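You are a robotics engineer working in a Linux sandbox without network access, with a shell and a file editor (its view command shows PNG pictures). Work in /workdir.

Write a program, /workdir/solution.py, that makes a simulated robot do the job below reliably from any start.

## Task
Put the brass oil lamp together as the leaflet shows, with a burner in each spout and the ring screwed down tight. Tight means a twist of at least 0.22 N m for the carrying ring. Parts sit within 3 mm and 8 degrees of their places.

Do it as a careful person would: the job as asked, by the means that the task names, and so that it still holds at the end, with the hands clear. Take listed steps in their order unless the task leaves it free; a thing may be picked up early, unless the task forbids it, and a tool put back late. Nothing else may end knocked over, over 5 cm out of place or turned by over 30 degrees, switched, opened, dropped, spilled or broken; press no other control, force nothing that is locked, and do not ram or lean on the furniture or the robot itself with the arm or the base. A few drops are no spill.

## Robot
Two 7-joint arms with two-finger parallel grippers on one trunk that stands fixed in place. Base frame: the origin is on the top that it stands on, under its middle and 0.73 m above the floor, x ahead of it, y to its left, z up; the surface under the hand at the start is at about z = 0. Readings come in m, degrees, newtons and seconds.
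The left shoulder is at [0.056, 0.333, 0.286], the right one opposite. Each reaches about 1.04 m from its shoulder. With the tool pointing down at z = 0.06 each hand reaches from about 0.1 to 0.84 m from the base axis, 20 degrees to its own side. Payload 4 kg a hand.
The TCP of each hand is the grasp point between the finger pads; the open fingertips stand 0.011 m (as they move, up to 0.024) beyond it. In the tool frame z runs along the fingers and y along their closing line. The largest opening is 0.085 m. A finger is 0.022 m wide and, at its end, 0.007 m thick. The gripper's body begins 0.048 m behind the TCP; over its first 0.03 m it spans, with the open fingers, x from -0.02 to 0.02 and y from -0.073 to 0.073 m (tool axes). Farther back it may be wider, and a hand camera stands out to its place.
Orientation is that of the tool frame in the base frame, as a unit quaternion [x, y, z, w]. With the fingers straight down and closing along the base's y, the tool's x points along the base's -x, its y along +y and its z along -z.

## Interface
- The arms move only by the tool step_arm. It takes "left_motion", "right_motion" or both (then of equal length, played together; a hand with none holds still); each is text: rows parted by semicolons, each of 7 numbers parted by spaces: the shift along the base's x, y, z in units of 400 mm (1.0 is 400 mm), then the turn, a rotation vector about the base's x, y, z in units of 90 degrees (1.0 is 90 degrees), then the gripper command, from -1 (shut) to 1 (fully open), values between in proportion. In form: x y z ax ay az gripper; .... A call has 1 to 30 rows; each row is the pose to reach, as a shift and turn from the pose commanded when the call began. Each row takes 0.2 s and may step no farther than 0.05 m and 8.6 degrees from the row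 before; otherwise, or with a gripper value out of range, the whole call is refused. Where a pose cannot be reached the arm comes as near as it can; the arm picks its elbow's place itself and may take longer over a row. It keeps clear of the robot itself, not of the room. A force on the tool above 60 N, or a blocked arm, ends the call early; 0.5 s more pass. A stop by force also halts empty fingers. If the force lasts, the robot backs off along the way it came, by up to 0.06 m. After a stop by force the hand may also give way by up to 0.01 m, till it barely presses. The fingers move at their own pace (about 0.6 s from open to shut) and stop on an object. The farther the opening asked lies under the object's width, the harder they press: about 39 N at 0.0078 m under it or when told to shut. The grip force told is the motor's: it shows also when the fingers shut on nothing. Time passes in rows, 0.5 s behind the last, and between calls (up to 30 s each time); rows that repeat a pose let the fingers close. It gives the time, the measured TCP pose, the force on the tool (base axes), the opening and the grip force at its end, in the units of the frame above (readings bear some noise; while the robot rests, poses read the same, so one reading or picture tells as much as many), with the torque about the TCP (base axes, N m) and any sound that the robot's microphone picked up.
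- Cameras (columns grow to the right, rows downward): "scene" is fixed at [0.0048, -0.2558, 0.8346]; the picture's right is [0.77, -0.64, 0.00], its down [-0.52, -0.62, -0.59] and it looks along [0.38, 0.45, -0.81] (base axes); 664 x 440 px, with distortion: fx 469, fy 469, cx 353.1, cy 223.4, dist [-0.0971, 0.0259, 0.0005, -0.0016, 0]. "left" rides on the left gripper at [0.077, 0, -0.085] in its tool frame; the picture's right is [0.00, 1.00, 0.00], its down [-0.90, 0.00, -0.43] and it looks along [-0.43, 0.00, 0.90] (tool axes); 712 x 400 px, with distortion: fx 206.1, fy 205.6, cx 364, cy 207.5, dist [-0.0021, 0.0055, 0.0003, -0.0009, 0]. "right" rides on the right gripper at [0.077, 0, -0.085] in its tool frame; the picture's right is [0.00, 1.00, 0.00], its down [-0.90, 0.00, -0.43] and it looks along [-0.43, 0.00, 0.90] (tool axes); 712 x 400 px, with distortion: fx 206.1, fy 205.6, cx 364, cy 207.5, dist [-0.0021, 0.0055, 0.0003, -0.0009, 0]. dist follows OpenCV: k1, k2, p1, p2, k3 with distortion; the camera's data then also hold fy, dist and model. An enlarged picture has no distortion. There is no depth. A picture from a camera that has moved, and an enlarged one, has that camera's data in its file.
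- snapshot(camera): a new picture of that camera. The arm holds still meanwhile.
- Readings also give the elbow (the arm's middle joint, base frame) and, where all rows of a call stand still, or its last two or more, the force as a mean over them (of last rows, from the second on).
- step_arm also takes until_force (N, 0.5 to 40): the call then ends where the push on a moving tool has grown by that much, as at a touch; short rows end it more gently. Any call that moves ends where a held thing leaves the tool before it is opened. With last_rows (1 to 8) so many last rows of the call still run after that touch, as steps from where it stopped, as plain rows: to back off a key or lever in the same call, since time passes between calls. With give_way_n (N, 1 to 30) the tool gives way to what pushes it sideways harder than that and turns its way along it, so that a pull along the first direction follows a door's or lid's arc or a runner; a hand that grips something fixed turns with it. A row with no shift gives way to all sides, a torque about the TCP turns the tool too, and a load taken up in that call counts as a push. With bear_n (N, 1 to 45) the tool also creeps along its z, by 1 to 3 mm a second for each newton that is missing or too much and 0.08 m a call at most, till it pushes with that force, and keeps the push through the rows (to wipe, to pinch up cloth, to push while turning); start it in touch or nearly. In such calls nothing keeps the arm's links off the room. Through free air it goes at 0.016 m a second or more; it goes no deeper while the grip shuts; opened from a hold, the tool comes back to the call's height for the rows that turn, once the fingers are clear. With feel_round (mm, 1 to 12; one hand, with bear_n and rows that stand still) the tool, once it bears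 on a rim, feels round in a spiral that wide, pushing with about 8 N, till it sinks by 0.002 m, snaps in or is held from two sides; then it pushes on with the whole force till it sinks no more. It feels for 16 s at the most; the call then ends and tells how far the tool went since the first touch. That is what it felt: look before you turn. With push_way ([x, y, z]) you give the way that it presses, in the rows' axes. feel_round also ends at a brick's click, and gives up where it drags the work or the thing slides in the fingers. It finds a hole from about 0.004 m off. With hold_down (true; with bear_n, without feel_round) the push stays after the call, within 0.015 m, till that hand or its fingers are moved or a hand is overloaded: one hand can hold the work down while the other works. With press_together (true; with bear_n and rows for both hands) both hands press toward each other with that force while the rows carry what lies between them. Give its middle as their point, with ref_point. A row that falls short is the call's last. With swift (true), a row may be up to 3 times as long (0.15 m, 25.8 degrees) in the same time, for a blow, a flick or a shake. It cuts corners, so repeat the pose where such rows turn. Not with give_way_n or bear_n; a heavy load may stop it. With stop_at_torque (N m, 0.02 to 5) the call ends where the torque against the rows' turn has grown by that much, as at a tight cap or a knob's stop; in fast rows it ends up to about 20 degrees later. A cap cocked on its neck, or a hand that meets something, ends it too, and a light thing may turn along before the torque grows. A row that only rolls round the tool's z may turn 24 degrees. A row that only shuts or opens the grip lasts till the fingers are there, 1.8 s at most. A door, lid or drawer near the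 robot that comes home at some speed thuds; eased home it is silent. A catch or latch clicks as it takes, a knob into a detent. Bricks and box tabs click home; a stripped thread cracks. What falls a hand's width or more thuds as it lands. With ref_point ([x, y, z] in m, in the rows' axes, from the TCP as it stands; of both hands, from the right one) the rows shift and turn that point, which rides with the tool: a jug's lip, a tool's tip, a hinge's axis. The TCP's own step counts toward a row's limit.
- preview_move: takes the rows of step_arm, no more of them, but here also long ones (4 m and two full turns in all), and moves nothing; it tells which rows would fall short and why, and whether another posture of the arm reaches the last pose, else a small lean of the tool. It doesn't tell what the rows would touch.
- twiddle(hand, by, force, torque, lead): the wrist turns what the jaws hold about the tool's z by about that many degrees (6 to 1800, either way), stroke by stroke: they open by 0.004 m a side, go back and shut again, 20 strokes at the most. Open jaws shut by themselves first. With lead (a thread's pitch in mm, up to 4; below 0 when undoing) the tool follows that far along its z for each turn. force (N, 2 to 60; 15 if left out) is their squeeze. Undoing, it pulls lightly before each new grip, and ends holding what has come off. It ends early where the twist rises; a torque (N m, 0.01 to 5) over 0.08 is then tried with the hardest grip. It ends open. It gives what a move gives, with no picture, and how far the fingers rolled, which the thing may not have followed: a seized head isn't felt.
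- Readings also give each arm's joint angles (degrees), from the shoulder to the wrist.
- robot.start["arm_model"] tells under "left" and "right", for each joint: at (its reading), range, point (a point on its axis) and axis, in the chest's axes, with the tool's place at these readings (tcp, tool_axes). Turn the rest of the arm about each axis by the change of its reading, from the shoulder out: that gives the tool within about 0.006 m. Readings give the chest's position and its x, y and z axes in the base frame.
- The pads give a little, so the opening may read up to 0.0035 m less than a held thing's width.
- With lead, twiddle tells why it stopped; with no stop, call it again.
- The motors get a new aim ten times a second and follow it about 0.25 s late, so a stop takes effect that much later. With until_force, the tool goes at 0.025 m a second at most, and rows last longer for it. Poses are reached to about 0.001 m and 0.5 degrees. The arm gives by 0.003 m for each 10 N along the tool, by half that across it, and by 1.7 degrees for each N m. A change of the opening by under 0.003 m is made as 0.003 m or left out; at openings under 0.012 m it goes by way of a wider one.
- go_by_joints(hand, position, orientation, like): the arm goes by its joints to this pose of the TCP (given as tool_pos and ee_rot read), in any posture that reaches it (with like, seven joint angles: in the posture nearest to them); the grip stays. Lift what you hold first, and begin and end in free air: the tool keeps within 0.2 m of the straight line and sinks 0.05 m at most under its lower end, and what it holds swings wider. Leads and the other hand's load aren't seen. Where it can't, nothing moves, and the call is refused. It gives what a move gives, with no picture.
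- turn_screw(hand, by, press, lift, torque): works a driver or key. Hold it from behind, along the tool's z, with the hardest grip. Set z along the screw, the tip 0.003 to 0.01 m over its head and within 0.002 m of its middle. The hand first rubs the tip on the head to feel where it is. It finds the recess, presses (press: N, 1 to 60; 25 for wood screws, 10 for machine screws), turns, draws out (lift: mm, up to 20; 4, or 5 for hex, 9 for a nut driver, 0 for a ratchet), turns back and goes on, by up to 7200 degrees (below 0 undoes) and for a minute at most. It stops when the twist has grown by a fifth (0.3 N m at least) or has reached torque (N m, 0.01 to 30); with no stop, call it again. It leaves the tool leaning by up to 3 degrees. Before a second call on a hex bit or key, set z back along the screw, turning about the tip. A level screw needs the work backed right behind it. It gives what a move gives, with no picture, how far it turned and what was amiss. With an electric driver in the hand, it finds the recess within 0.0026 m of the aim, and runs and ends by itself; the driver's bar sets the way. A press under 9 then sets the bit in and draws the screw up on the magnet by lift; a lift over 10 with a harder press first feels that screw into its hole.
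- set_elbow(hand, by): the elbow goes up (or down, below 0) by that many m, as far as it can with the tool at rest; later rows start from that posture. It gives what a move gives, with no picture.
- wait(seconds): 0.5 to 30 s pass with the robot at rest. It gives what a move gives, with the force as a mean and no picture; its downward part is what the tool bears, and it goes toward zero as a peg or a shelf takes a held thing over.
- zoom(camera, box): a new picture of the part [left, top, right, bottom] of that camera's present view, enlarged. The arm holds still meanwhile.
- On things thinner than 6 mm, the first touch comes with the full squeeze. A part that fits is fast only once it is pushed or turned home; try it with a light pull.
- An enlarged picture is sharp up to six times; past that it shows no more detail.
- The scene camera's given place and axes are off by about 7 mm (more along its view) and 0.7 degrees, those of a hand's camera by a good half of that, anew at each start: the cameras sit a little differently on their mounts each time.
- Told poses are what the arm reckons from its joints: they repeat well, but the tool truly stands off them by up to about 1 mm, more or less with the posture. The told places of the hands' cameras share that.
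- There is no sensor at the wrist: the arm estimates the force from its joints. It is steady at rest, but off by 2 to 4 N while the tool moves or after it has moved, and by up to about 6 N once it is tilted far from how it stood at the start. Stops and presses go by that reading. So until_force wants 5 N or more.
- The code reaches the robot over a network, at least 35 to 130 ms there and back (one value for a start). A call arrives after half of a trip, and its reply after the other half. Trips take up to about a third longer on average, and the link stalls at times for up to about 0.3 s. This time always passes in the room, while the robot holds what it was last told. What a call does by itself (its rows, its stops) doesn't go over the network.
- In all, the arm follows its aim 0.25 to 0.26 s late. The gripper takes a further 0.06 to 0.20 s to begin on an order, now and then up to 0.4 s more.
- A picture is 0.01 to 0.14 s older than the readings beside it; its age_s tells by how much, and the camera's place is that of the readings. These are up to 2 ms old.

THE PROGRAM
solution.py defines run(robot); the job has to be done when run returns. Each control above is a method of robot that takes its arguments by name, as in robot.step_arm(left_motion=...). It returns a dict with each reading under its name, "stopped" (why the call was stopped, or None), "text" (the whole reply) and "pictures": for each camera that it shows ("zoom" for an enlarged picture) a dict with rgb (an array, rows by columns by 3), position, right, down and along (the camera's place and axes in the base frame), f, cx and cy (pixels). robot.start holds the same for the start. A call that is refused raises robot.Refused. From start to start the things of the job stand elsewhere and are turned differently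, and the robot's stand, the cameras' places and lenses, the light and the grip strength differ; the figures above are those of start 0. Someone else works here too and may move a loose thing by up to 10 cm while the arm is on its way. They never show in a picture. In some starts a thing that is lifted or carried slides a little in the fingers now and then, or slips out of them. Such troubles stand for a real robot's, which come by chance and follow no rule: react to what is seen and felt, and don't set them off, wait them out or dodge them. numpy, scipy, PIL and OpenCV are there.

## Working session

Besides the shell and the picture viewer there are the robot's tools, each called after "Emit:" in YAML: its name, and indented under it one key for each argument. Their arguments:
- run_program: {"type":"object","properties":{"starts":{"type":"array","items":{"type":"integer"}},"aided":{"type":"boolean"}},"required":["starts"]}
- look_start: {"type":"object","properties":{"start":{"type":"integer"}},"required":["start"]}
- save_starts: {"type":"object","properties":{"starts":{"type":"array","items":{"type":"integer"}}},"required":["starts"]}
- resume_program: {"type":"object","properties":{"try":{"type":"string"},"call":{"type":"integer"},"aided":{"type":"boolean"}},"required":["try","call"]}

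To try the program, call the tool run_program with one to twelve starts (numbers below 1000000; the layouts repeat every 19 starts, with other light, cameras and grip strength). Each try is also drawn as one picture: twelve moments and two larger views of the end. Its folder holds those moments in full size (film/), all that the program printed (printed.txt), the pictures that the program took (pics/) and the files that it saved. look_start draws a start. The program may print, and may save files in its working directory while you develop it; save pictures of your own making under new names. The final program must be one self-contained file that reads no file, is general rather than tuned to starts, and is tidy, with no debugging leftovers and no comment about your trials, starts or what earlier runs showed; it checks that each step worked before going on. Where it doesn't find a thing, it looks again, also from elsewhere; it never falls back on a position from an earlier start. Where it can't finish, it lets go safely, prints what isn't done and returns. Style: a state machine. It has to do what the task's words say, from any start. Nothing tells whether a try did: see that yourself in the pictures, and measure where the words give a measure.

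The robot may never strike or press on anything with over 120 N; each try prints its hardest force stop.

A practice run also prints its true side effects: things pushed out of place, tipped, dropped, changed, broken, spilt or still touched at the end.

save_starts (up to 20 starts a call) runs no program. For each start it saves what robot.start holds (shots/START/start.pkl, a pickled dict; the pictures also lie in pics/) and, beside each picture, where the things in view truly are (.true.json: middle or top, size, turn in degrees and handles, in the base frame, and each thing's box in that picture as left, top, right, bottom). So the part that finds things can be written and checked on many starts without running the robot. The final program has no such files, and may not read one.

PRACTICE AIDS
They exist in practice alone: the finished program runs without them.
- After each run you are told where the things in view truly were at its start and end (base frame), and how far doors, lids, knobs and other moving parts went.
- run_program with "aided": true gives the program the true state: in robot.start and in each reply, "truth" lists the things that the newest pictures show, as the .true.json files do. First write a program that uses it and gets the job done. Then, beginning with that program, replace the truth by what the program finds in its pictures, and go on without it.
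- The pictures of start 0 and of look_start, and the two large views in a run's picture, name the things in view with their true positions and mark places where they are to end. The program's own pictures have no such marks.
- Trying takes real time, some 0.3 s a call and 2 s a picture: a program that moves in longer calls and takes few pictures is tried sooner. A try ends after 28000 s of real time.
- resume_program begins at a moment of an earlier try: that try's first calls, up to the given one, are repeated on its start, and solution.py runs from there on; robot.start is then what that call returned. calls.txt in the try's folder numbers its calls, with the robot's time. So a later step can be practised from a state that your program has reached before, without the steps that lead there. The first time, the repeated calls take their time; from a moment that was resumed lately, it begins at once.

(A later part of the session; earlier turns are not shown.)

```bash
cd /workdir; cat src/m7_job.py
```

```text
# ---------------------------------------------------------------- the job

TOUCH = 7.0
HOVER = 0.025
PRELOAD, SINK = 1.5 * MM, 0.7 * MM
STAR = [np.eye(4)] + [pose(carry(turn("z", 153 * k), (reach * MM, 0, 0))) for k, reach in enumerate(np.linspace(2.3, 5, 12))]
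STROKES = [np.zeros(3), *through(STAR, line, 2.4 * MM)[:, :3, 3]]
MOST_TROUBLES = 10
EASY, HARD = 12, 28
RING_OPENING = 0.056
MOST_TURNS, PITCH = 8, 1.25 * MM
TWIST = 0.34


class State(Enum):
    CLEAR, SURVEY, CHOOSE, PLAN, PICK, AIM, INSERT, RELEASE, TAKE_RING, SCREW, TIGHTEN, CHECK, RECOVER, SET_DOWN, GIVE_UP, DONE = range(16)


class Job:
    """The state machine.  Each state is the method of its name, which gives the next state or raises Trouble."""

    def __init__(self, robot):
        self.cell = Cell(robot)
        self.arm = self.part = self.move = None
        self.views = []
        self.onto_lamp = self.lamp_touched = self.tight = False
        self.troubles, self.tries, self.detours = [], 0, 0
        self.ring_turned, self.idle_twists = 0.0, []

    def run(self, state=State.CLEAR):
        while state is not State.DONE:
            TAG[0] = state.name; log("==", state.name); checkpoint(self, state)
            try:
                state = getattr(self, state.name.lower())()
            except (Trouble, self.cell.robot.Refused) as trouble:
                log("TROUBLE", trouble)
                self.troubles.append(f"{state.name.lower()}: {trouble}")
                state = State.RECOVER if len(self.troubles) < MOST_TROUBLES else State.GIVE_UP
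                if STOP: return

    @property
    def holding(self):
        return self.arm is not None and self.arm.held is not None

    @property
    def screwing(self):
        return self.onto_lamp and self.part.model is RING

    # ---- finding the next part and a way to move it

    def clear(self):
        self.cell.park_both()
        return State.SURVEY

    def survey(self):
        if self.holding:
            self.cell.find_lamp(self.arm)
            return State.AIM
        self.cell.survey(self.lamp_touched)
        return State.CHOOSE

    def choose(self):
        """Takes the leaflet's next step; of the burners, the one that lies most awkwardly."""
        if not self.cell.unmounted():
            return State.CHECK if self.tight else State.TAKE_RING
        model = self.cell.unmounted()[0]
        parts = [body for body in self.cell.loose if body.model is model]
        if not parts:
            raise Trouble(f"no {model.name} is to be seen")
        self.part = max(parts, key=lambda body: tilt_of(body.pose) + 60 * len(self.troubles) * self.cell.rng.random())
        self.views = self.cell.inspect(self.part)
        return State.PLAN

    def plan_move(self, part, holds, seats, limit):
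        return plan_move(part, holds, seats, self.cell.obstacles(self.part), self.cell.arms, limit, self.cell.rng)

    def ways(self):
        """Holds and seats to try in turn: the lamp; a free spot, upright; lying handily for the next grip; lying anyhow."""
        cell, part = self.cell, self.part
        holds, tilt = HOLDS[part.model], tilt_of(part.pose)
        yield [SCREW_HOLD] if part.model is RING else holds, cell.seats(part.model)
        upright = cell.table_seats(part, 0)
        yield holds, upright
        lying = cell.table_seats(part, tilt if tilt < 135 else 90)
        onward = [seat.pose for seat in cell.seats(part.model)]
        if part.model is RING:
            onward = [end for seat in upright[:1] for end in seat.spun(np.array([0, 60, 120]))]
        backward = [plan for end in onward if (plan := self.plan_move(Body(part.model, end), holds, lying, EASY))]
        yield holds, [Seat(plan.seat.pose, folds=1) for plan in sorted(backward, key=lambda plan: plan.cost)[:2]]
        yield holds, lying

    def plan(self):
        """Takes the first way that is easy, or else the least hard.  Detours count for more the more there have been."""
        self.move, limit = None, HARD
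        for k, (holds, seats) in enumerate(self.ways()):
            detour = 5 * (k + 2 * self.detours) if self.move else 0
            move = self.plan_move(self.part, holds, seats, limit - detour) if limit > detour else None
            if move:
                self.move, self.onto_lamp, limit = move, k == 0, move.cost
            if limit < EASY:
                break
        if self.move is None:
            raise Trouble(f"no way to grip the {self.part.model.name}")
        log("plan", self.part.model.name, self.onto_lamp, self.move.hand, "%.1f" % self.move.cost, self.move.seat.pose[:3, 3] * 1e3, round(tilt_of(self.move.seat.pose)))
        return State.PICK

    # ---- moving it

    def pick(self):
        cell, part, hold = self.cell, self.part, self.move.hold
        arm = self.arm = cell.use(self.move.hand)
        arm.set_opening(hold.width * MM + 2 * PLAY)

        def behind(distance):
            return part.pose @ self.move.grip @ pose((0, 0, -distance))

        try:
            arm.travel(behind(STAND_OFF), [behind(0), shifted(behind(0), UP * LIFT)])
        except NoRoute:
            log("   no route")
            arm.setbacks.append(behind(0))
            return State.PLAN
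        for nearer in (0.03, 0.012):
            self.views.append(arm.look(part.middle, part.model.radius + 0.008))
            cell.follow_part(part, self.views)
            if misfit(part, Body(part.model, self.move.origin)) > 3 * MM:
                return State.PLAN
            arm.move(behind(nearer))
        if arm.follow([*line(arm.tool, behind(0), 2.5 * MM), behind(0)], until_force=TOUCH):
            if apart(arm.tool, behind(0))[0] > 2.5 * MM:
                raise Trouble(f"the fingers met something on their way to the {part.model.name}")
            arm.move(shifted(arm.tool, UP * 1.5 * MM))
        log("   at grip", fmt(inverse(behind(0)) @ arm.tool), arm.reading("contact_force"))
        arm.set_opening(0)
        log("   shut", arm.width, arm.reading("gripper_force"), arm.reading("contact_force"), fmt(inverse(behind(0)) @ arm.tool))
        if not -5 * MM < arm.width - hold.width * MM < 4 * MM:
            raise Trouble(f"the fingers did not get round the {part.model.name}")
        cell.loose.remove(part)
        arm.held, arm.held_width, self.tries = Body(part.model, inverse(self.move.grip)), arm.width, 0
        start = arm.tool
        arm.follow([shifted(start, UP * LIFT * share) for share in (0.06, 0.15, 0.3, 0.5, 0.75, 0.9, 1, 1, 1)])
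        return State.AIM if self.see_load() else State.SET_DOWN

    def see_load(self):
        """Measures how the part sits between the fingers; tells whether it could be made out."""
        arm, load = self.arm, self.arm.load
        view = arm.look(load.middle, load.model.radius + 0.008, 0.01 * MM)
        view.blockers.pop()
        pinch = pose(carry(load.pose, self.move.pinch), arm.tool[:3, :3])
        seen, agrees = fit_load(view, load, pinch, self.cell.rng)
        log("   in hand", load.model.name, "%.2f" % agrees, fmt(inverse(pinch) @ seen.pose @ inverse(load.pose) @ pinch), arm.width)
        if agrees > LOST:
            arm.held.pose = inverse(arm.tool) @ seen.pose
        return agrees > LOST

    def tool_above_seat(self, height):
        return shifted(self.move.seat.pose @ inverse(self.arm.held.pose), UP * height)

    def height(self):
        """How high the held part is above its seat."""
        return self.arm.load.pose[2, 3] - self.move.seat.pose[2, 3]

    def sighting_poses(self, hover, feature):
        """Poses beside the hover pose from which the camera sees the feature past the load, in the order to visit."""
        arm, spot = self.arm, feature.mean(0)
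        offsets = np.array([(x, y, z) for x in np.linspace(-0.1, 0.1, 9) for y in np.linspace(-0.1, 0.1, 9) for z in (0, 0.03)])
        stands = np.array([shifted(hover, offset) for offset in offsets])
        ways = unit((stands @ LENS)[:, :3, 3] - spot)
        costs = (10 * np.array([1 - arm.share_seen(stand, feature) for stand in stands]) + 20 * np.linalg.norm(offsets, axis=1)
                 + np.minimum(strain_along(arm.hand, stands[:, None]).min(1), 30) - 2 * np.linalg.norm(ways[:, :2], axis=1))
        balls, obstacles, chosen = arm.balls(), arm.obstacles(), [hover]
        least = min(clearance(hover[None], balls, obstacles)[0] - 2 * MM, 0.012)
        for _ in range(2):
            costs += 6 * ramp(ways @ unit((chosen[0] @ LENS)[:3, 3] - spot), 0.75, 1)
            chosen.insert(0, next(stand for stand in stands[np.argsort(costs)] if all(
                clearance(line(other, stand, 0.01), balls, obstacles).min() > least for other in chosen)))
        return chosen

    def open_seats(self):
        """Seats to try in turn for the held part: those on the lamp; or the planned spot if it is still free, then others."""
        cell, model, spot = self.cell, self.part.model, self.move.seat
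        if not self.onto_lamp:
            if min(body.distance(carry(spot.pose, model.sparse)).min() for body in cell.things()) > 0.01:
                yield [spot]
            yield cell.table_seats(self.part, tilt_of(spot.pose))
        elif model is cell.unmounted()[0]:
            yield cell.seats(model)

    def carry_to(self, seats, height):
        """Carries the part to that height above the entry of the best seat that it can get to; tells whether it did."""
        arm = self.cell.use(self.arm.hand)
        for seat, cost in ranked_seats(arm, seats, self.cell.obstacles(), -130 if self.screwing else None):
            log("   seat cost %.1f" % cost, seat.pose[:3, 3] * 1e3)
            if cost < HARD + 5:
                self.move.seat = seat
                with suppress(NoRoute):
                    arm.travel(self.tool_above_seat(seat.entry + height), [self.tool_above_seat(0)])
                    return True
        return False

    def aim(self):
        """Carries the part above its seat, and measures the lamp and the part from there."""
        self.tries += 1
        if self.tries > 5 or not any(self.carry_to(seats, HOVER) for seats in self.open_seats()):
            return State.SET_DOWN
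        cell, arm, seat = self.cell, self.arm, self.move.seat
        hover = self.tool_above_seat(seat.entry + HOVER)
        if self.onto_lamp:
            target, views = cell.mounted[0] if self.part.model is BURNER else cell.foot, []
            mouth = seat.pose[:3, 3] + UP * seat.entry
            feature = carry(target.pose, target.model.sparse)
            feature = feature[np.linalg.norm(feature - mouth, axis=1) < 0.018]
            for stand in self.sighting_poses(hover, mouth + (feature - mouth) * 1.5 + UP * 2 * MM):
                arm.move(stand)
                views.append(arm.look(mouth - UP * 0.02, 0.06))
            seat.pose = cell.follow_lamp(target, views, mouth) @ seat.pose
        if not self.see_load():
            return State.SET_DOWN
        length, angle = apart(hover, self.tool_above_seat(seat.entry + HOVER))
        return State.INSERT if length < 8 * MM and angle < 6 else State.AIM

    def lower(self, height, step):
        """Goes straight down until the part is that high above its seat or touches."""
        if self.height() > height + MM:
            self.arm.slide(shifted(self.arm.tool, UP * (height - self.height())), step, until_force=TOUCH)
            log("   lower", "%.1f -> %.1f" % (height * 1e3, self.height() * 1e3), (self.arm.load.pose - self.move.seat.pose)[:2, 3] * 1e3, self.arm.reading("contact_force"), self.arm.reading("ft_torque"))

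    def wiggle(self):
        """Presses a caught part down lightly and strokes it to and fro, ever wider; gives the stroke at which it sank."""
        arm, start = self.arm, self.arm.load.pose
        aim, spun = UP * PRELOAD, 0
        for stroke, spot in enumerate(STROKES):
            spin = 3 * (-1) ** stroke * bool(stroke)
            arm.nudge(spot - aim, spin - spun)
            aim, spun, moved = spot, spin, (arm.load.pose - start)[:3, 3]
            if moved[2] < -SINK:
                log("      wiggle", stroke, moved * 1e3, arm.reading("contact_force"))
                arm.nudge((moved - aim) * (0.7, 0.7, 0), -spun)
                return stroke
        log("      wiggle failed")
        arm.nudge(UP * PRELOAD - aim, -spun)
        return None

    def feed(self, height, step, enough):
        """Lowers the part towards the height, freeing it where it catches; tells whether it got low enough.

        A part that catches above its guide's entry has slid down in the fingers by that much.
        """
        arm, entry = self.arm, self.move.seat.entry
        for _ in range(4):
            self.lower(height, step)
            before = arm.load.pose
            if self.height() > enough and self.see_load() and self.height() > entry - 4 * MM:
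                if np.linalg.norm((arm.load.pose - before)[:2, 3]) > 2 * MM or tilt_of(arm.load.pose) > 3:
                    break
            if self.height() < enough:
                return True
            slid, stroke = self.height() - entry, self.wiggle()
            if slid > MM and stroke != 0:
                arm.held.pose = inverse(arm.tool) @ shifted(arm.load.pose, -UP * slid)
            if stroke is None:
                break
        return False

    def slide_down_rod(self):
        """Over the rod's tip, over its shoulder and nearly home, where the part is brought into line."""
        seat = self.move.seat
        shoulder = seat.entry - THREAD_LENGTH
        stages = (shoulder + 3 * MM, 2 * MM), (shoulder - 7 * MM, 1.5 * MM), (10 * MM, 4 * MM)
        if not all(self.feed(height, step, height + 3 * MM) for height, step in stages):
            return False
        if self.see_load() and seat.folds:
            self.arm.nudge(np.zeros(3), (yaw_of(seat.pose) - yaw_of(self.arm.load.pose) + 45) % 90 - 45)
        return True

    def insert(self):
        """Lowers the part until it rests on its seat.  If it sticks, or meets nothing, it is aimed anew."""
        arm, entry = self.arm, self.move.seat.entry
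        self.lamp_touched |= self.onto_lamp
        arm.home_in(self.tool_above_seat(entry + 4 * MM))
        if not self.onto_lamp:
            rests = self.feed(-8 * MM, 1.2 * MM, 12 * MM)
        elif self.part.model in (BURNER, RING):
            inside = entry + (self.tries - (3 if self.screwing else 4.5)) * MM
            rests = self.feed(-6 * MM, 0.8 * MM, inside) and self.height() > -4 * MM
        else:
            rests = self.slide_down_rod() and self.feed(-6 * MM, 0.8 * MM, 13 * MM)
        if rests:
            return self.start_thread() if self.screwing else State.RELEASE
        arm.slide(shifted(arm.tool, UP * (entry + HOVER - self.height())), 5 * MM)
        return State.AIM

    def let_go(self):
        arm = self.arm
        self.part.pose, arm.held = arm.load.pose, None
        arm.set_opening(arm.width + 2 * RELEASE)
        arm.back_out(0.06)

    def release(self):
        cell, arm, part = self.cell, self.arm, self.part
        self.let_go()
        part.pose = self.move.seat.pose
        self.detours = 0 if self.onto_lamp else self.detours + 1
        self.move, arm.setbacks = None, []
        if not self.onto_lamp:
            cell.loose.append(part)
            return State.CHOOSE
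        cell.mounted.append(part)
        count = len(cell.mounted)
        cell.read_lamp(arm)
        if len(cell.mounted) < count:
            raise Trouble(f"the {part.model.name}, or another part, does not sit right")
        return State.CHOOSE

    # ---- the ring

    def start_thread(self):
        """The ring rests on the rod's thread.  From now on it counts as part of the lamp."""
        felt, seat = self.arm.load.pose, self.move.seat.pose
        place = (*(felt + seat)[:2, 3] / 2, min(felt[2, 3], seat[2, 3] + 6 * MM))
        self.part.pose, self.arm.held = pose(place) @ turn("z", yaw_of(felt)), None
        self.cell.mounted.append(self.part)
        self.move, self.ring_turned, self.idle_twists = None, 0.0, []
        return State.SCREW

    def ring_grips(self):
        (ring,) = self.cell.on_lamp(RING)
        return ring.pose @ SCREW_HOLD.grips(np.zeros(2), np.arange(2), np.full(2, 13 * MM), np.zeros(2))

    def take_ring(self):
        """Grips the ring again where it sits on the rod."""
        (ring,) = self.cell.on_lamp(RING)
        arm = self.arm = self.cell.use_for(ring)
        arm.set_opening(RING_OPENING)
        flip = strain_along(arm.hand, self.ring_grips()[:, None]).min(1).argmin()
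        arm.travel(shifted(self.ring_grips()[flip], UP * 0.05))
        self.cell.follow_lamp(ring, [arm.look(ring.middle, 0.05)], ring.middle, SEAT_SLACK)
        if arm.slide(self.ring_grips()[flip], 3 * MM, until_force=TOUCH):
            raise Trouble("the fingers did not get round the ring")
        self.grip_ring()
        self.ring_turned, self.idle_twists = 0.0, []
        return State.SCREW

    def grip_ring(self):
        self.arm.set_opening(0)
        log("   regrip", self.arm.reading("contact_force"))
        if abs(self.arm.width - SCREW_HOLD.width * MM) > 3 * MM:
            raise Trouble("the fingers did not get round the ring")

    def regrip_ring(self):
        """Takes the ring anew, squarely; half a turn farther back if the wrist allows."""
        arm = self.arm
        arm.set_opening(RING_OPENING)
        if arm.wrist > 20:
            arm.follow([arm.tool @ turn("z", -angle) for angle in np.linspace(20, 180, 9)])
        grip = min(self.ring_grips(), key=lambda grip: apart(grip, arm.tool)[1])
        arm.slide(grip)
        arm.move(grip)
        log("   before", self.arm.reading("contact_force"))
        self.grip_ring()

    def turn_ring(self, by, step, **guards):
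        """Turns the ring clockwise about its axis."""
        arm, start, (ring,) = self.arm, self.arm.tool, self.cell.on_lamp(RING)
        axis = pose(ring.pose[:3, 3])
        angles = np.linspace(0, by, int(by / step) + 2)[1:]
        stopped = arm.follow([*axis @ turns("z", -angles) @ inverse(axis) @ start], **guards)
        turned = (yaw_of(start) - yaw_of(arm.tool) + 30) % 360 - 30
        self.ring_turned += turned
        sunk = min(PITCH * turned / 360, self.cell.height_over_seat(ring))
        ring.pose = shifted(ring.pose, -UP * sunk) @ turn("z", -turned)
        log("   turned %.0f  total %.0f z %.1f wrist %.0f" % (turned, self.ring_turned, arm.tool[2, 3] * 1e3, arm.wrist), arm.reading("contact_force"), arm.reading("ft_torque"), arm.width)
        return stopped

    def screw(self):
        """One stroke, the first a short one.  Pressing on the ring keeps the foot from turning along."""
        arm = self.arm
        if self.ring_turned > MOST_TURNS * 360:
            raise Trouble("the ring does not draw down")
        if self.ring_turned or arm.wrist > 60:
            self.regrip_ring()
        if self.turn_ring(np.clip(130 - arm.wrist, 30, 200 if self.ring_turned else 70), 7, bear_n=12, stop_at_torque=0.3):
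            return State.TIGHTEN
        self.idle_twists.append(arm.reading("ft_torque")[2])
        return State.SCREW

    def tighten(self):
        """Goes on in small steps and reads the twist at rest after each."""
        arm, twists = self.arm, [0.0]
        if arm.wrist > 100:
            self.regrip_ring()
        idle = np.clip(np.median(self.idle_twists or [0]), -0.1, 0.15)
        arm.follow([arm.tool] * 8, bear_n=20)
        while len(twists) < 10 or (max(twists[-2:]) > 0.12 and len(twists) < 25):
            if self.turn_ring(3, 2):
                raise Trouble("the ring cannot be turned any farther")
            twists.append(arm.reading("ft_torque")[2] - idle)
            if min(twists[-2:]) > TWIST:
                arm.set_opening(RING_OPENING)
                arm.back_out(0.07)
                self.tight = True
                return State.CHECK
        return State.SCREW

    def check(self):
        cell = self.cell
        cell.read_lamp(cell.active)
        if self.faults():
            raise Trouble("; ".join(self.faults()))
        cell.park_both()
        return State.DONE

    def faults(self):
        """What is not done, as far as is known."""
        cell = self.cell
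        faults = [f"a {model.name} is not on the lamp" for model in cell.unmounted()]
        faults += ["the shade holder is not in line with the spouts" for shade in cell.on_lamp(SHADE) if not cell.in_line(shade, 7)]
        faults += ["the ring is not screwed down tight" for ring in cell.on_lamp(RING)
                   if not self.tight or cell.height_over_seat(ring) > 2.5 * MM]
        return faults

    # ---- when something went wrong

    def draw_back(self):
        """Takes the hand at work away from the table."""
        arm = self.cell.active
        if arm.held is None and arm.tool[2, 3] < 0.3:
            if arm.opening == 0:
                arm.set_opening(arm.width + 2 * RELEASE)
            arm.back_out(0.05)
        arm.rise(HIGH - 0.03)

    def put_down(self):
        """Lays the held part on the table again."""
        self.onto_lamp = False
        self.carry_to([seat for tilt in (tilt_of(self.part.pose), 0) for seat in self.cell.table_seats(self.part, tilt)], 0.04)
        self.arm.slide(shifted(self.arm.tool, -UP * (self.arm.load.lowest + 0.03)), 2 * MM, until_force=TOUCH)
        self.let_go()

    def recover(self):
        if self.cell.active is None:
            return State.CLEAR
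        if self.move and not self.holding:
            self.cell.arms[self.move.hand].setbacks += [end @ self.move.grip for end in (self.move.origin, self.move.seat.pose)]
            self.move = None
        self.draw_back()
        return State.SURVEY

    def set_down(self):
        self.put_down()
        raise Trouble(f"the {self.part.model.name} had to be put down")

    def give_up(self):
        steps = [self.draw_back] * bool(self.cell.active) + [self.put_down] * self.holding + [self.cell.park_both]
        for step in steps:
            with suppress(Trouble, self.cell.robot.Refused):
                step()
        print("Not done: " + "; ".join(self.faults() or ["the last check"]) + f". Last trouble, in {self.troubles[-1]}.")
        return State.DONE
```

```bash
cd /workdir; sed -n '360,450p' runs/038_start22/log.txt | sed 's/np.float64//g; s/  */ /g' | cut -c1-170; echo ------; grep -n "plan ring" runs/038_start23/log.txt
```

```text
 793.5 889 398 on lamp? dome 0.70 0.97 [337.64 121.16 146.5 ] 0
 793.5 890 398 on lamp? shade holder 0.88 0.88 [338.51 121.38 186.63] 97
 793.5 892 398 on lamp? ring 0.24 0.11 [338.13 121.3 210.7 ] 127
 793.5 892 398 == CHOOSE
 798.9 895 399 jump right [ 1. -34.3 -30.3 119. -44.8 54.9 -138.5] [ 22.94 3.73 -0.09 81.97 0.01 94.3 -143.04]
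 804.6 899 401 travel right 7 0 0.0 [ 22. 21. 0. 122. -0. 37. -142.] miss 4 None
 807.5 902 403 jump right [ 15.1 1.6 6.9 84.6 -0.4 93.8 -128.5] [ 124.79 -6.53 57.14 89.23 7.93 100.07 -157.1 ]
 816.9 908 407 travel right 1 9 1.5 [ 98. 38. 45. 120. -15. 54. -134.] miss 2 None
 816.9 909 408 inspect ring [(0.91)] [ 284.22 -203.58 18.46] 77.3
 816.9 909 408 == PLAN
 816.9 910 408 grip ring 44 cost 6.4 right gap [2.06 6. ] [ -19. 0. 14. 9. 315. -131.] cover 0.51
 816.9 910 408 plan ring False right 6.4 [ 420. -300. 0.] 0
 816.9 910 408 == PICK
 824.3 916 412 travel right 8 5 2.0 [ 98. 63. 42. 102. -0. 71. -139.] miss 2 None
 824.3 917 413 refit ring 0.96 0.93 [ 0.4 0.23 -0.25] 0.2 deg
 826.5 919 415 refit ring 0.94 0.93 [-0.02 0. -0.02] 0.0 deg
 830.1 922 417 stopped: touch [ 281.36 -188.04 34.79] [-1.2 -3.1 -3.3] 0.058
 830.1 922 417 TROUBLE the fingers met something on their way to the ring
 830.1 922 417 == RECOVER
 836.3 926 419 == SURVEY
 841.6 929 421 travel right 11 0 0.3 [ 57. -15. 44. 95. 11. 96. -13.] miss 2 None
 845.4 934 426 travel right 6 0 0.3 [ 62. 13. 40. 74. -8. 96. -24.] miss 2 None
 850.0 938 431 travel right 13 0 0.2 [ 2. 13. 67. 86. -12. 89. 20.] miss 3 None
 853.8 941 433 travel left 7 0 0.1 [-11. -8. -6. 93. -1. 95. 6.] miss 1 None
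 856.9 944 438 travel left 6 0 0.2 [ 13. 14. -27. 72. 6. 96. -39.] miss 2 None
 861.9 951 443 travel left 12 0 0.0 [ -4. 14. -8. 94. -24. 72. -86.] miss 1 None
 868.6 955 445 travel left 26 0 1.1 [ 37. 25. -47. 87. 20. 101. 4.] miss 2 None
 872.7 958 447 travel left 13 0 1.2 [ 23. -15. -73. 129. 34. 64. 68.] miss 4 None
 872.7 959 448 refit foot 0.92 0.90 [ 0.05 -0.28 -1.34] 0.1 deg
 872.7 959 448 lamp [ 0.05 -0.28 -1.34] 0.0 deg
 872.7 960 448 on lamp? font 0.95 0.98 [337.69 120.79 99.63] -173
 872.7 960 448 on lamp? burner 0.85 0.83 [271.68 112.58 123.42] -173
 872.7 960 448 on lamp? burner 0.75 0.84 [345.59 54.89 123.14] -83
 872.7 960 448 on lamp? burner 0.72 0.77 [403.36 128.45 123.22] 7
 872.7 960 448 on lamp? burner 0.85 0.86 [329.88 186.11 123.09] 97
 872.7 960 448 on lamp? dome 0.86 0.94 [337.5 121.06 144.8 ] -0
 872.7 960 448 on lamp? shade holder 0.87 0.83 [338.61 121.12 185.12] 97
 872.7 963 448 on lamp? ring 0.10 0.06 [337.94 120.96 212.95] 49
 872.7 963 448 == CHOOSE
 885.1 970 450 travel left 33 0 0.0 [-39. 8. 13. 84. -2. 88. 8.] miss 4 None
 888.5 972 451 travel right 10 0 0.3 [ 42. 31. 33. 114. -9. 64. 26.] miss 1 None
 892.1 975 455 travel right 4 2 0.2 [ 60. 30. 27. 114. -16. 65. 7.] miss 1 None
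 892.1 976 456 inspect ring [(0.98)] [ 284.09 -204.11 17.61] 77.6
 892.1 976 456 == PLAN
 892.1 977 456 grip ring 44 cost 8.4 right gap [1.48 6. ] [ 31. 0. 13. -10. 171. 120.] cover 0.40
 892.1 977 456 plan ring False right 8.4 [ 420. -300. 0.] 0
 892.1 977 456 == PICK
 900.1 982 460 travel right 12 5 0.2 [ 78. 46. 12. 110. 20. 64. 19.] miss 1 None
 900.1 983 461 refit ring 0.74 0.92 [0.25 0.07 0.23] 0.2 deg
 902.3 985 463 refit ring 0.83 0.90 [ 0.02 -0.01 -0.02] 0.0 deg
 905.6 988 465 stopped: touch [ 280.56 -190.34 36.79] [-1.4 0. -3.7] 0.058
 905.6 988 465 TROUBLE the fingers met something on their way to the ring
 905.6 988 465 == RECOVER
 912.3 992 467 == SURVEY
 915.0 994 469 travel right 2 0 0.0 [42. -0. 38. 86. 0. 94. -4.] miss 2 None
 917.7 998 474 travel right 4 0 0.1 [ 56. 7. 34. 79. -4. 95. -24.] miss 5 None
 922.1 1002 479 travel right 12 0 0.1 [ -2. 12. 63. 85. -11. 89. 19.] miss 2 None
 926.0 1005 481 travel left 8 0 0.0 [ -9. 1. -13. 85. 0. 94. -4.] miss 1 None
 928.7 1008 486 travel left 4 0 0.1 [ 8. 8. -25. 78. 4. 95. -32.] miss 1 None
 932.3 1013 491 travel left 5 0 0.0 [ -9. 12. -13. 96. -11. 92. -32.] miss 0 None
 940.0 1018 494 travel left 28 0 1.5 [ 60. 37. -43. 87. 56. 102. 39.] miss 1 None
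 943.1 1021 496 travel left 8 0 0.1 [ 16. -18. -42. 120. 14. 72. 90.] miss 6 None
 943.1 1022 497 refit foot 0.91 0.90 [0.06 0.32 0.31] 0.1 deg
 943.1 1022 497 lamp [0.06 0.32 0.31] 0.0 deg
 943.1 1022 497 on lamp? font 0.94 0.98 [337.87 120.94 99.94] -173
 943.1 1022 497 on lamp? burner 0.73 0.91 [272.11 112.68 123.6 ] -173
 943.1 1022 497 on lamp? burner 0.74 0.82 [345.63 54.93 123.65] -83
 943.1 1022 497 on lamp? burner 0.84 0.88 [403.27 128.7 123.72] 7
 943.1 1022 497 on lamp? burner 0.82 0.87 [330.1 186.46 123.44] 97
 943.1 1022 497 on lamp? dome 0.84 1.00 [337.63 121.41 145.13] -0
 943.1 1022 497 on lamp? shade holder 0.84 0.87 [338.78 121.51 185.48] 96
 943.1 1025 497 on lamp? ring 0.11 0.08 [338.52 121.15 213.67] 87
 943.1 1025 497 == CHOOSE
 953.4 1031 498 travel left 25 0 0.0 [-39. 8. 14. 84. -2. 88. 8.] miss 4 None
 957.5 1033 499 travel right 14 0 0.1 [ 46. 30. 23. 112. 4. 60. 34.] miss 1 None
 959.9 1036 501 travel right 4 0 0.1 [ 63. 25. 16. 121. -2. 60. 14.] miss 2 None
 959.9 1036 502 inspect ring [(0.97)] [ 284.4 -204.04 17.74] 77.6
 959.9 1036 502 == PLAN
 959.9 1038 502 grip ring 44 cost 13.5 right gap [1.43 6. ] [-19. 0. 17. 9. 341. 99.] cover 0.50
 959.9 1038 502 grip ring 44 cost 12.7 right gap [1.18 6. ] [ 18. 1. 13. 8. 246. 89.] cover 0.58
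 959.9 1039 502 grip ring 44 cost 12.6 right gap [1.66 6. ] [ 18. 1. 13. 9. 179. 68.] cover 0.53
 959.9 1040 502 grip ring 44 cost 13.3 right gap [1.53 6. ] [ 17. 1. 17. 9. 211. 71.] cover 0.50
 959.9 1042 502 grip ring 19 cost 33.5 right gap [0.98 1.39] [ 65. 0. 2. -1. 212. 86.] cover 0.43
 959.9 1042 502 grip ring 19 cost 26.9 right gap [1. 1.22] [ 61. 0. 1. -2. 208. 225.] cover 0.40
 959.9 1043 502 grip ring 19 cost 25.8 right gap [1.12 1.24] [ 66. 0. 1. -1. 175. 229.] cover 0.40
 959.9 1044 502 grip ring 19 cost 43.6 right gap [0.6 1.03] [ 65. 0. 3. -1. 148. 96.] cover 0.63
 959.9 1045 502 grip ring 44 cost 5.5 right gap [4.27 3.85] [ 11. 1. 11. 1. 119. 258.] cover 1.00
 959.9 1046 502 grip ring 44 cost 3.0 right gap [4.35 3.52] [-12. 0. 8. -1. -17. 266.] cover 1.00
 959.9 1046 502 grip ring 44 cost 1.6 right gap [4.24 3.93] [-41. 0. 10. 2. -13. 75.] cover 1.00
 959.9 1047 502 grip ring 44 cost 14.1 right gap [2.09 6. ] [ 71. 1. 3. 5. 230. 291.] cover 0.58
 959.9 1048 502 grip ring 44 cost 14.7 right gap [2.58 6. ] [-53. 1. 2. -8. 302. 263.] cover 0.47
------
455: 935.5 1010 522 plan ring False right 14.8 [ 360. -540.    0.] 0
515:1035.6 1100 576 plan ring False right 11.7 [ 380. -540.    0.] 0
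```

```bash
cd /workdir; cat src/m5_grips.py; cat src/m2_models.py
```

```text
# ---------------------------------------------------------------- choosing a grip

PLAY = 7 * MM
RELEASE = 5 * MM
STAND_OFF = 0.07
LIFT = 0.035
SLIDE = 9 * MM


@dataclass
class Hold:
    """A stretch of a part that the pads can squeeze (mm): its ends, the closing direction and the width.

    With straight, the fingers have to come along the part's axis.
    """
    start: tuple
    end: tuple
    across: tuple
    width: float
    cost: float = 0.0
    straight: bool = False

    def grips(self, tilt, flip, depth, side):
        """Tool poses in the part's frame, with the stretch's middle that deep between the pads and that far aside."""
        across = unit(np.array(self.across, float))
        down = np.array([1.0, 0.0, 0.0]) if across[2] else -UP
        frame = pose(np.add(self.start, self.end) * MM / 2, np.c_[np.cross(across, down), across, down])
        grips = frame @ turns("y", tilt) @ turns("z", 180 * flip)
        grips[:, :3, 3] += side[:, None] * grips[:, :3, 0] + (depth[:, None] - fingertip(self.width * MM)) * grips[:, :3, 2]
        return grips

    def covered(self, grips):
        """Share of the stretch that lies well between the pads."""
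        points = (np.linspace(self.start, self.end, 9) * MM - grips[:, None, :3, 3]) @ grips[:, :3, :3]
        depth = fingertip(self.width * MM) - points[..., 2]
        return ramp(np.minimum(np.minimum(depth, 0.037 - depth), 0.011 - np.abs(points[..., 0])), 0, 4 * MM).mean(1)


HOLDS = {
    FONT: [Hold((0, 0, 14), (0, 0, 31), (1, 1, 0), 52)],
    BURNER: [Hold((0, 0, 15), (0, 0, 26), (0, 1, 0), 16), Hold((0, 0, 17), (0, 0, 17), (0, 0, 1), 34, 3)],
    DOME: [Hold((0, 0, 20), (0, 0, 33), (0, 1, 0), 24), Hold((-6, 0, 20), (6, 0, 20), (0, 0, 1), 40, 3)],
    SHADE: [Hold((0, 0, 4), (0, 0, 24), (0, 1, 0), 26), Hold((63.6, 0, 27), (63.6, 0, 43), (1, 0, 0), 2, 2),
            Hold((0, -8, 12), (0, 8, 12), (0, 0, 1), 24, 3)],
    RING: [Hold((0, -4, 42), (0, 4, 42), (1, 0, 0), 44), Hold((0, -4, 32), (0, 4, 32), (0, 0, 1), 64, 3),
           Hold((0, 0, 6), (0, 0, 19), (1, 0, 0), 19, 3), Hold((0, 0, 46), (0, 0, 63), (0, 1, 0), 8, 3)],
}
SCREW_HOLD = Hold((0, 0, 46), (0, 0, 63), (0, 1, 0), 8, straight=True)


def spins(angles, folds):
    """Turns about z by the nearest angles at which a thing with so many folds repeats."""
    return turns("z", np.round(angles * folds / 360) * 360 / folds if folds else angles)


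@dataclass
class Seat:
    """Where a part is to go.  entry: how far above that it first meets its guide.

    folds: at how many turns about the vertical it may sit (0: at any).
    """
    pose: np.ndarray
    entry: float = 0.0
    folds: int = 0

    def spun(self, angles):
        return pose(self.pose[:3, 3]) @ spins(angles, self.folds) @ pose(axes=self.pose[:3, :3])


@dataclass
class Plan:
    """How to move a part: by which hand and hold, the tool's pose on the part, from where and to where."""
    cost: float
    hand: str
    hold: Hold
    grip: np.ndarray
    origin: np.ndarray
    seat: Seat

    @property
    def pinch(self):
        """Where the pads bear on the part, in its frame."""
        return np.add(self.hold.start, self.hold.end) * MM / 2


def wary_balls(width, rough):
    """The gripper, swollen the more the farther from its tips.  With rough, only its outermost corners."""
    width = min(width, WIDEST)
    balls = gripper_balls(width).copy()
    balls[:, 3] += 0.05 * (fingertip(width) - balls[:, 2])
    if not rough:
        return balls
    ways = unit(np.array([(x, y, z) for x in (-1, 1) for y in (-1, 1) for z in (-1, 0.5, 1.2, 5)]))
    tips = (balls[:, 3] < 2 * MM) & (np.abs(balls[:, 0]) > 9 * MM)
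    return balls[np.union1d((ways @ balls[:, :3].T + balls[:, 3]).argmax(1), np.flatnonzero(tips))]


def gap(tools, width, bodies, rough=False):
    """How near the gripper comes to anything at this opening."""
    return clearance(tools, wary_balls(width, rough), bodies, 6 * MM)


def gap_at_seat(tools, width, entry, bodies):
    """The same on the way down to a seat and, opened, on the way back."""
    return np.min([gap(tools @ pose((0, 0, -back)), width + 2 * RELEASE, bodies) for back in (0, 0.025, 0.06)]
                  + [gap(pose(UP * rise) @ tools, width, bodies) for rise in np.arange(0, entry + 0.03, 0.022)], axis=0)


def gap_cost(gaps):
    return 5 * ramp(gaps, 4.5 * MM, 0) ** 2 + 30 * np.sqrt(np.maximum(1 - gaps / MM, 0))


class GripSearch:
    """Random search for a grip by one hold that suits both the part's present place and its seat.

    A candidate is a row of tilt, flip, depth, side, the spin at the part and the spin at the seat.
    """

    def __init__(self, part, hold, seat, others, arms):
        self.part, self.hold, self.seat, self.arms = part, hold, seat, arms
        self.others = [body for body in others if body is not part]

    def poses(self, rows):
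        """The grips before and after their spin, and the part at its seat."""
        bare = self.hold.grips(*rows[:, :4].T)
        return bare, spins(rows[:, 4], self.part.model.folds) @ bare, self.seat.spun(rows[:, 5])

    def gaps(self, picks, places, rough):
        """How near the gripper comes to anything, at the part and at the seat."""
        width = self.hold.width * MM
        at_part = [gap(picks, width + 2 * PLAY, self.others, rough), gap(picks, width, self.others, rough),
                   gap(picks, width + 2 * RELEASE, [self.part], rough)]
        if rough:
            return np.array([np.min(at_part, axis=0), gap(places, width, self.others, rough)])
        at_part += [gap(picks @ pose((0, 0, -back)), width + 2 * PLAY, [*self.others, self.part]) for back in (0.025, 0.06)]
        at_part += [gap(pose(UP * rise) @ picks, width, self.others) for rise in (LIFT / 2, LIFT)]
        return np.array([np.min(at_part, axis=0), gap_at_seat(places, width, self.seat.entry, self.others)])

    def costs(self, rows, rough):
        """Cost of each candidate for each hand.  A good grip would still hold if the part slid down a little."""
        bare, grips, seats = self.poses(rows)
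        ends = np.array([self.part.pose @ grips, seats @ grips])
        leans, covered = np.degrees(np.arccos(np.clip(-ends[:, :, 2, 2], -1, 1))), self.hold.covered(bare)
        bare[:, :3, 3] += SLIDE * np.einsum("nij,nj->ni", bare[:, :3, :3], ends[1, :, 2, :3])
        reserve, gaps = self.hold.covered(bare), self.gaps(*ends, rough)
        costs = (self.hold.cost + 12 * (1 - covered) ** 2 + 60 * ramp(covered, 0.4, 0) + 2 * (1 - reserve) + (rows[:, 3] / 0.011) ** 2
                 + 1.5 * ramp(-ends[1, :, 2, 0], 0.3, 0.9) + (np.square(leans / 60) + 30 * ramp(leans, 86, 110)).sum(0)
                 + gap_cost(gaps).sum(0))
        if rough:
            return costs[None]
        return np.array([costs + (arm.reluctance(ends) + np.minimum(strain_along(hand, ends[:, :, None]).min(-1), 30)).sum(0)
                         for hand, arm in self.arms.items()])

    def evolve(self, rows, keeps, rough, rng):
        """Keeps the best of several kinds and varies them, a few times over; gives rows and costs, the best first."""
        steps = [0, 0, 3 * MM, 0, 25, 50] if self.hold.straight else [10, 0, 3 * MM, 3 * MM, 25, 50]
        costs = self.costs(rows, rough).min(0)
        for keep, spread in zip(keeps, np.geomspace(1, 0.3, len(keeps))):
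            kinds = np.c_[rows[:, 0] // 45, rows[:, 1], rows[:, 4:] % 360 // 90]
            order = varied_best(-costs, kinds, 4)[:keep]
            young = np.repeat(rows[order], 6, axis=0)
            young += rng.normal(size=young.shape) * (rng.random(young.shape) < 0.5) * spread * steps
            rows, costs = np.concatenate([rows[order], young]), np.r_[costs[order], self.costs(young, rough).min(0)]
        order = varied_best(-costs, np.c_[rows[:, 1], rows[:, [0, 4, 5]] % 360 // (15, 45, 45)], 4)
        return rows[order], costs[order]

    def best(self, limit, rng):
        """The best plan, if it costs less than the limit."""
        rows = rng.uniform([-180, 0, 0, -0.01, 0, 0], [180, 2, 0.02, 0.01, 360, 360], (4000, 6))
        rows[:, 1] //= 1
        rows[:, [0, 3]] *= not self.hold.straight
        rows, costs = self.evolve(rows, (200, 200, 200, 200, 200), True, rng)
        if costs[0] > limit + 3:
            return None
        rows, costs = self.evolve(rows[:200], (24, 18, 12, 8, 5), False, rng)
        _, (grip,), (seat,) = self.poses(rows[:1])
        hand = HANDS[self.costs(rows[:1], False).argmin()]
        log("   grip", self.part.model.name, self.hold.width, "cost %.1f" % costs[0], hand, "gap", self.gaps((self.part.pose @ grip)[None], (seat @ grip)[None], False).ravel() * 1e3, np.round(rows[0] * [1, 1, 1e3, 1e3, 1, 1]), "cover %.2f" % self.hold.covered(self.poses(rows[:1])[0])[0])
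        plan = Plan(costs[0], hand, self.hold, grip, self.part.pose, Seat(seat, self.seat.entry, self.seat.folds))
        return plan if plan.cost < limit else None


def plan_move(part, holds, seats, others, arms, limit, rng):
    """A cheap way to bring the part to one of the seats, or None if all cost more than the limit."""
    best = None
    for hold in holds:
        for seat in seats:
            if best is None or best.cost > hold.cost + 9:
                best = GripSearch(part, hold, seat, others, arms).best(best.cost if best else limit, rng) or best
    return best


def ranked_seats(arm, seats, others, wrist=None):
    """The seats, each at a few spins that suit the part as it is held, with their costs; the best first.

    wrist: the angle that the last joint should be near.
    """
    options = []
    for rank, seat in enumerate(seats):
        angles = np.arange(0, 360, 360 / (seat.folds or 48))
        poses = seat.spun(angles)
        tools = poses @ inverse(arm.held.pose)
        strain = strain_along(arm.hand, np.stack([pose(UP * (seat.entry + 0.03)) @ tools, tools], 1))
        joints = postures(arm.hand, tools)[0]
        if wrist is not None:
            strain = strain + np.abs(joints[..., 6] * JOINT_SIGNS[arm.hand][6] - wrist) / 15
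        costs = (strain + np.abs(joints - arm.reading("joint angles"))[..., 3:].sum(-1) / 120).min(1) + 0.4 * rank
        costs += gap_cost(gap_at_seat(tools, max(arm.held_width, 0), seat.entry, others) + MM)
        options += [(Seat(poses[k], seat.entry, seat.folds), costs[k]) for k in varied_best(-costs, angles[:, None] // 45, 30)[:3]]
    return sorted(options, key=lambda option: option[1])


# ---------------------------------------------------------------- the things of the job (mm)

QUARTERS = [turn("z", 90 * k) for k in range(4)]
HALVES = QUARTERS[::2]

SHAPES = dict(
    foot=[(0, 0), (62, 0), (62, 5), (52, 6), (47, 16), (18, 31), (10, 41), (15, 44.5), (9, 50), (17, 68), (10, 88), (16, 93), (16, 100), (4, 100), (4, 207), (3.8, 207.3), (3.8, 220.5), (3.2, 222), (0, 222)],
    font=[(4.5, 0), (14.5, 0), (15, 3), (26, 12.7), (26, 31.4), (23.8, 37), (19, 40.5), (22, 43), (22, 46), (4.5, 46)],
    arm=[(24, 11), (47.5, 13.4), (59, 17.7), (59, 28), (24, 28)],
    spout=[(0, 15), (4.5, 15), (9.5, 20.5), (9.5, 34), (6, 34), (5, 32.5), (5, 22), (0, 22)],
    burner=[(0, 0), (2.7, 0), (4.5, 2.6), (4.5, 10), (8, 10), (8, 12.3), (7, 13), (7, 23.6), (8, 24.6), (8, 26.3), (2.8, 28), (0, 28)],
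    dome=[(4.5, 0), (23, 0), (23, 1.5), (18.3, 9.6), (8, 15), (12, 20), (12, 33), (8, 37), (11, 40), (4.5, 40)],
    hub=[(4.5, 0), (13, 0), (13, 2.5), (12, 3.5), (12, 19), (13, 20), (13, 24), (4.5, 24)],
    shield=[(0, 1), (16, 8.2), (24, 27), (24, 45), (10, 42), (0, 48), (-10, 42), (-24, 45), (-24, 27), (-16, 8.2)],
    socket=[(4.2, 0), (11, 0), (11, 4), (9, 6), (9, 19), (4.6, 23.4), (0, 24), (0, 16), (4.2, 16)],
    loop=[(13, -4), (21, -4), (22, 0), (21, 4), (13, 4), (12, 0)],
    branch=[(10, 12), (30, 7), (46.4, 17.6), (63.5, 17.6)],
    fontx=[(5, 66.5)], shadex=[(0.8, 63.6), (2.5, 0)], ringx=[(42, 0)],
)


def build(s):
    path = [(x, 0, z) for x, z in s["branch"]]
    return dict(
        foot=Model("foot", [Solid(s["foot"])], 0, stands=True),
        font=Model("font", [Solid(s["font"])] + [Solid(s["arm"], s["fontx"][0][0], q) for q in QUARTERS]
                   + [Solid(s["spout"], None, q @ pose((s["fontx"][0][1] * MM, 0, 0))) for q in QUARTERS], 4),
        burner=Model("burner", [Solid(s["burner"]), bar((0, 0, 27.5), (0, 0, 34), 2.7, seen=False)], 0, 0.5 * MM),
        dome=Model("dome", [Solid(s["dome"])], 0),
        shade=Model("shade holder", [Solid(s["hub"])]
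                    + [Solid(s["shield"], s["shadex"][0][0], h @ pose((s["shadex"][0][1] * MM, 0, 0)) @ turn("z", 90)) for h in HALVES]
                    + [bar(a, b, s["shadex"][1][0], h) for h in HALVES for a, b in zip(path, path[1:])], 2),
        ring=Model("ring", [Solid(s["socket"]), Solid(s["loop"], None, pose((0, 0, s["ringx"][0][0] * MM)) @ turn("x", 90))], 2))



M = build(SHAPES)
FOOT, FONT, BURNER, DOME, SHADE, RING = M.values()

# Each part's height on the foot (a burner's: on the font), and how far it slides on to get there, in m.
ROD_TOP, THREAD_LENGTH, SPOUT_REACH = 0.222, 0.015, 0.0665
STACK = {part: (height, ROD_TOP - height) for part, height in ((FONT, 0.1), (DOME, 0.146), (SHADE, 0.186), (RING, 0.21))}
STACK[BURNER] = (0.024, 0.01)


def board(name, pegs):
    return Model(name, [block((-125, 125), (-80, 80), (0, 16))]
                 + [bar((x, y, 15), (x, y, 26), 3.2, seen=False) for x, y in pegs], 2, 3 * MM, "wood", True)


BURNER_BOARD = board("burner board", [(60, 0), (-70, -50)])
PEGGED_BOARD = board("pegged board", [(85, 0), (-30, 0)])
LEAFLET = Model("leaflet", [Solid([(-96, 0), (-93, 0), (55, 263), (52, 265)], 210),
                            Solid([(-90, 0), (96, 0), (96, 4), (54, 255)], 208, seen=False)], 1, 4 * MM, "paper", True,
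                beside=np.array([(-110, y, 0) for y in range(-210, 211, 35)]
                                + [(-96 + 0.56 * z, y, z) for y in (-228, 228) for z in range(0, 160, 30)]) * MM)
MAST = Body(Model("mast", [bar((0, 0, 0), (0, 0, 100), 52), block((-40, 35), (-100, 100), (70, 130)),
                           bar((0, 0, 0), (0, 0, 900), 30)], gap=20 * MM), np.eye(4))
PEDESTALS = [Body(Model("arm", [bar((0, 0, 0), (0, 0, 220), 49), bar((0, 0, 180), (0, 0, 335), 75)], gap=20 * MM),
                  pose((0.06, y, 0))) for y in (-0.33, 0.33)]
LIMB = Model("limb", [bar((0, 0, -50), (0, 0, 400), 75)], gap=20 * MM)
ANYTHING = Body(Model("anything", [block((100, 800), (-600, 600), (0, 270))], gap=50 * MM), np.eye(4))
ROOM = Model("room", [bar((0, 0, -300), (0, 0, 0), 170)], gap=50 * MM)
```

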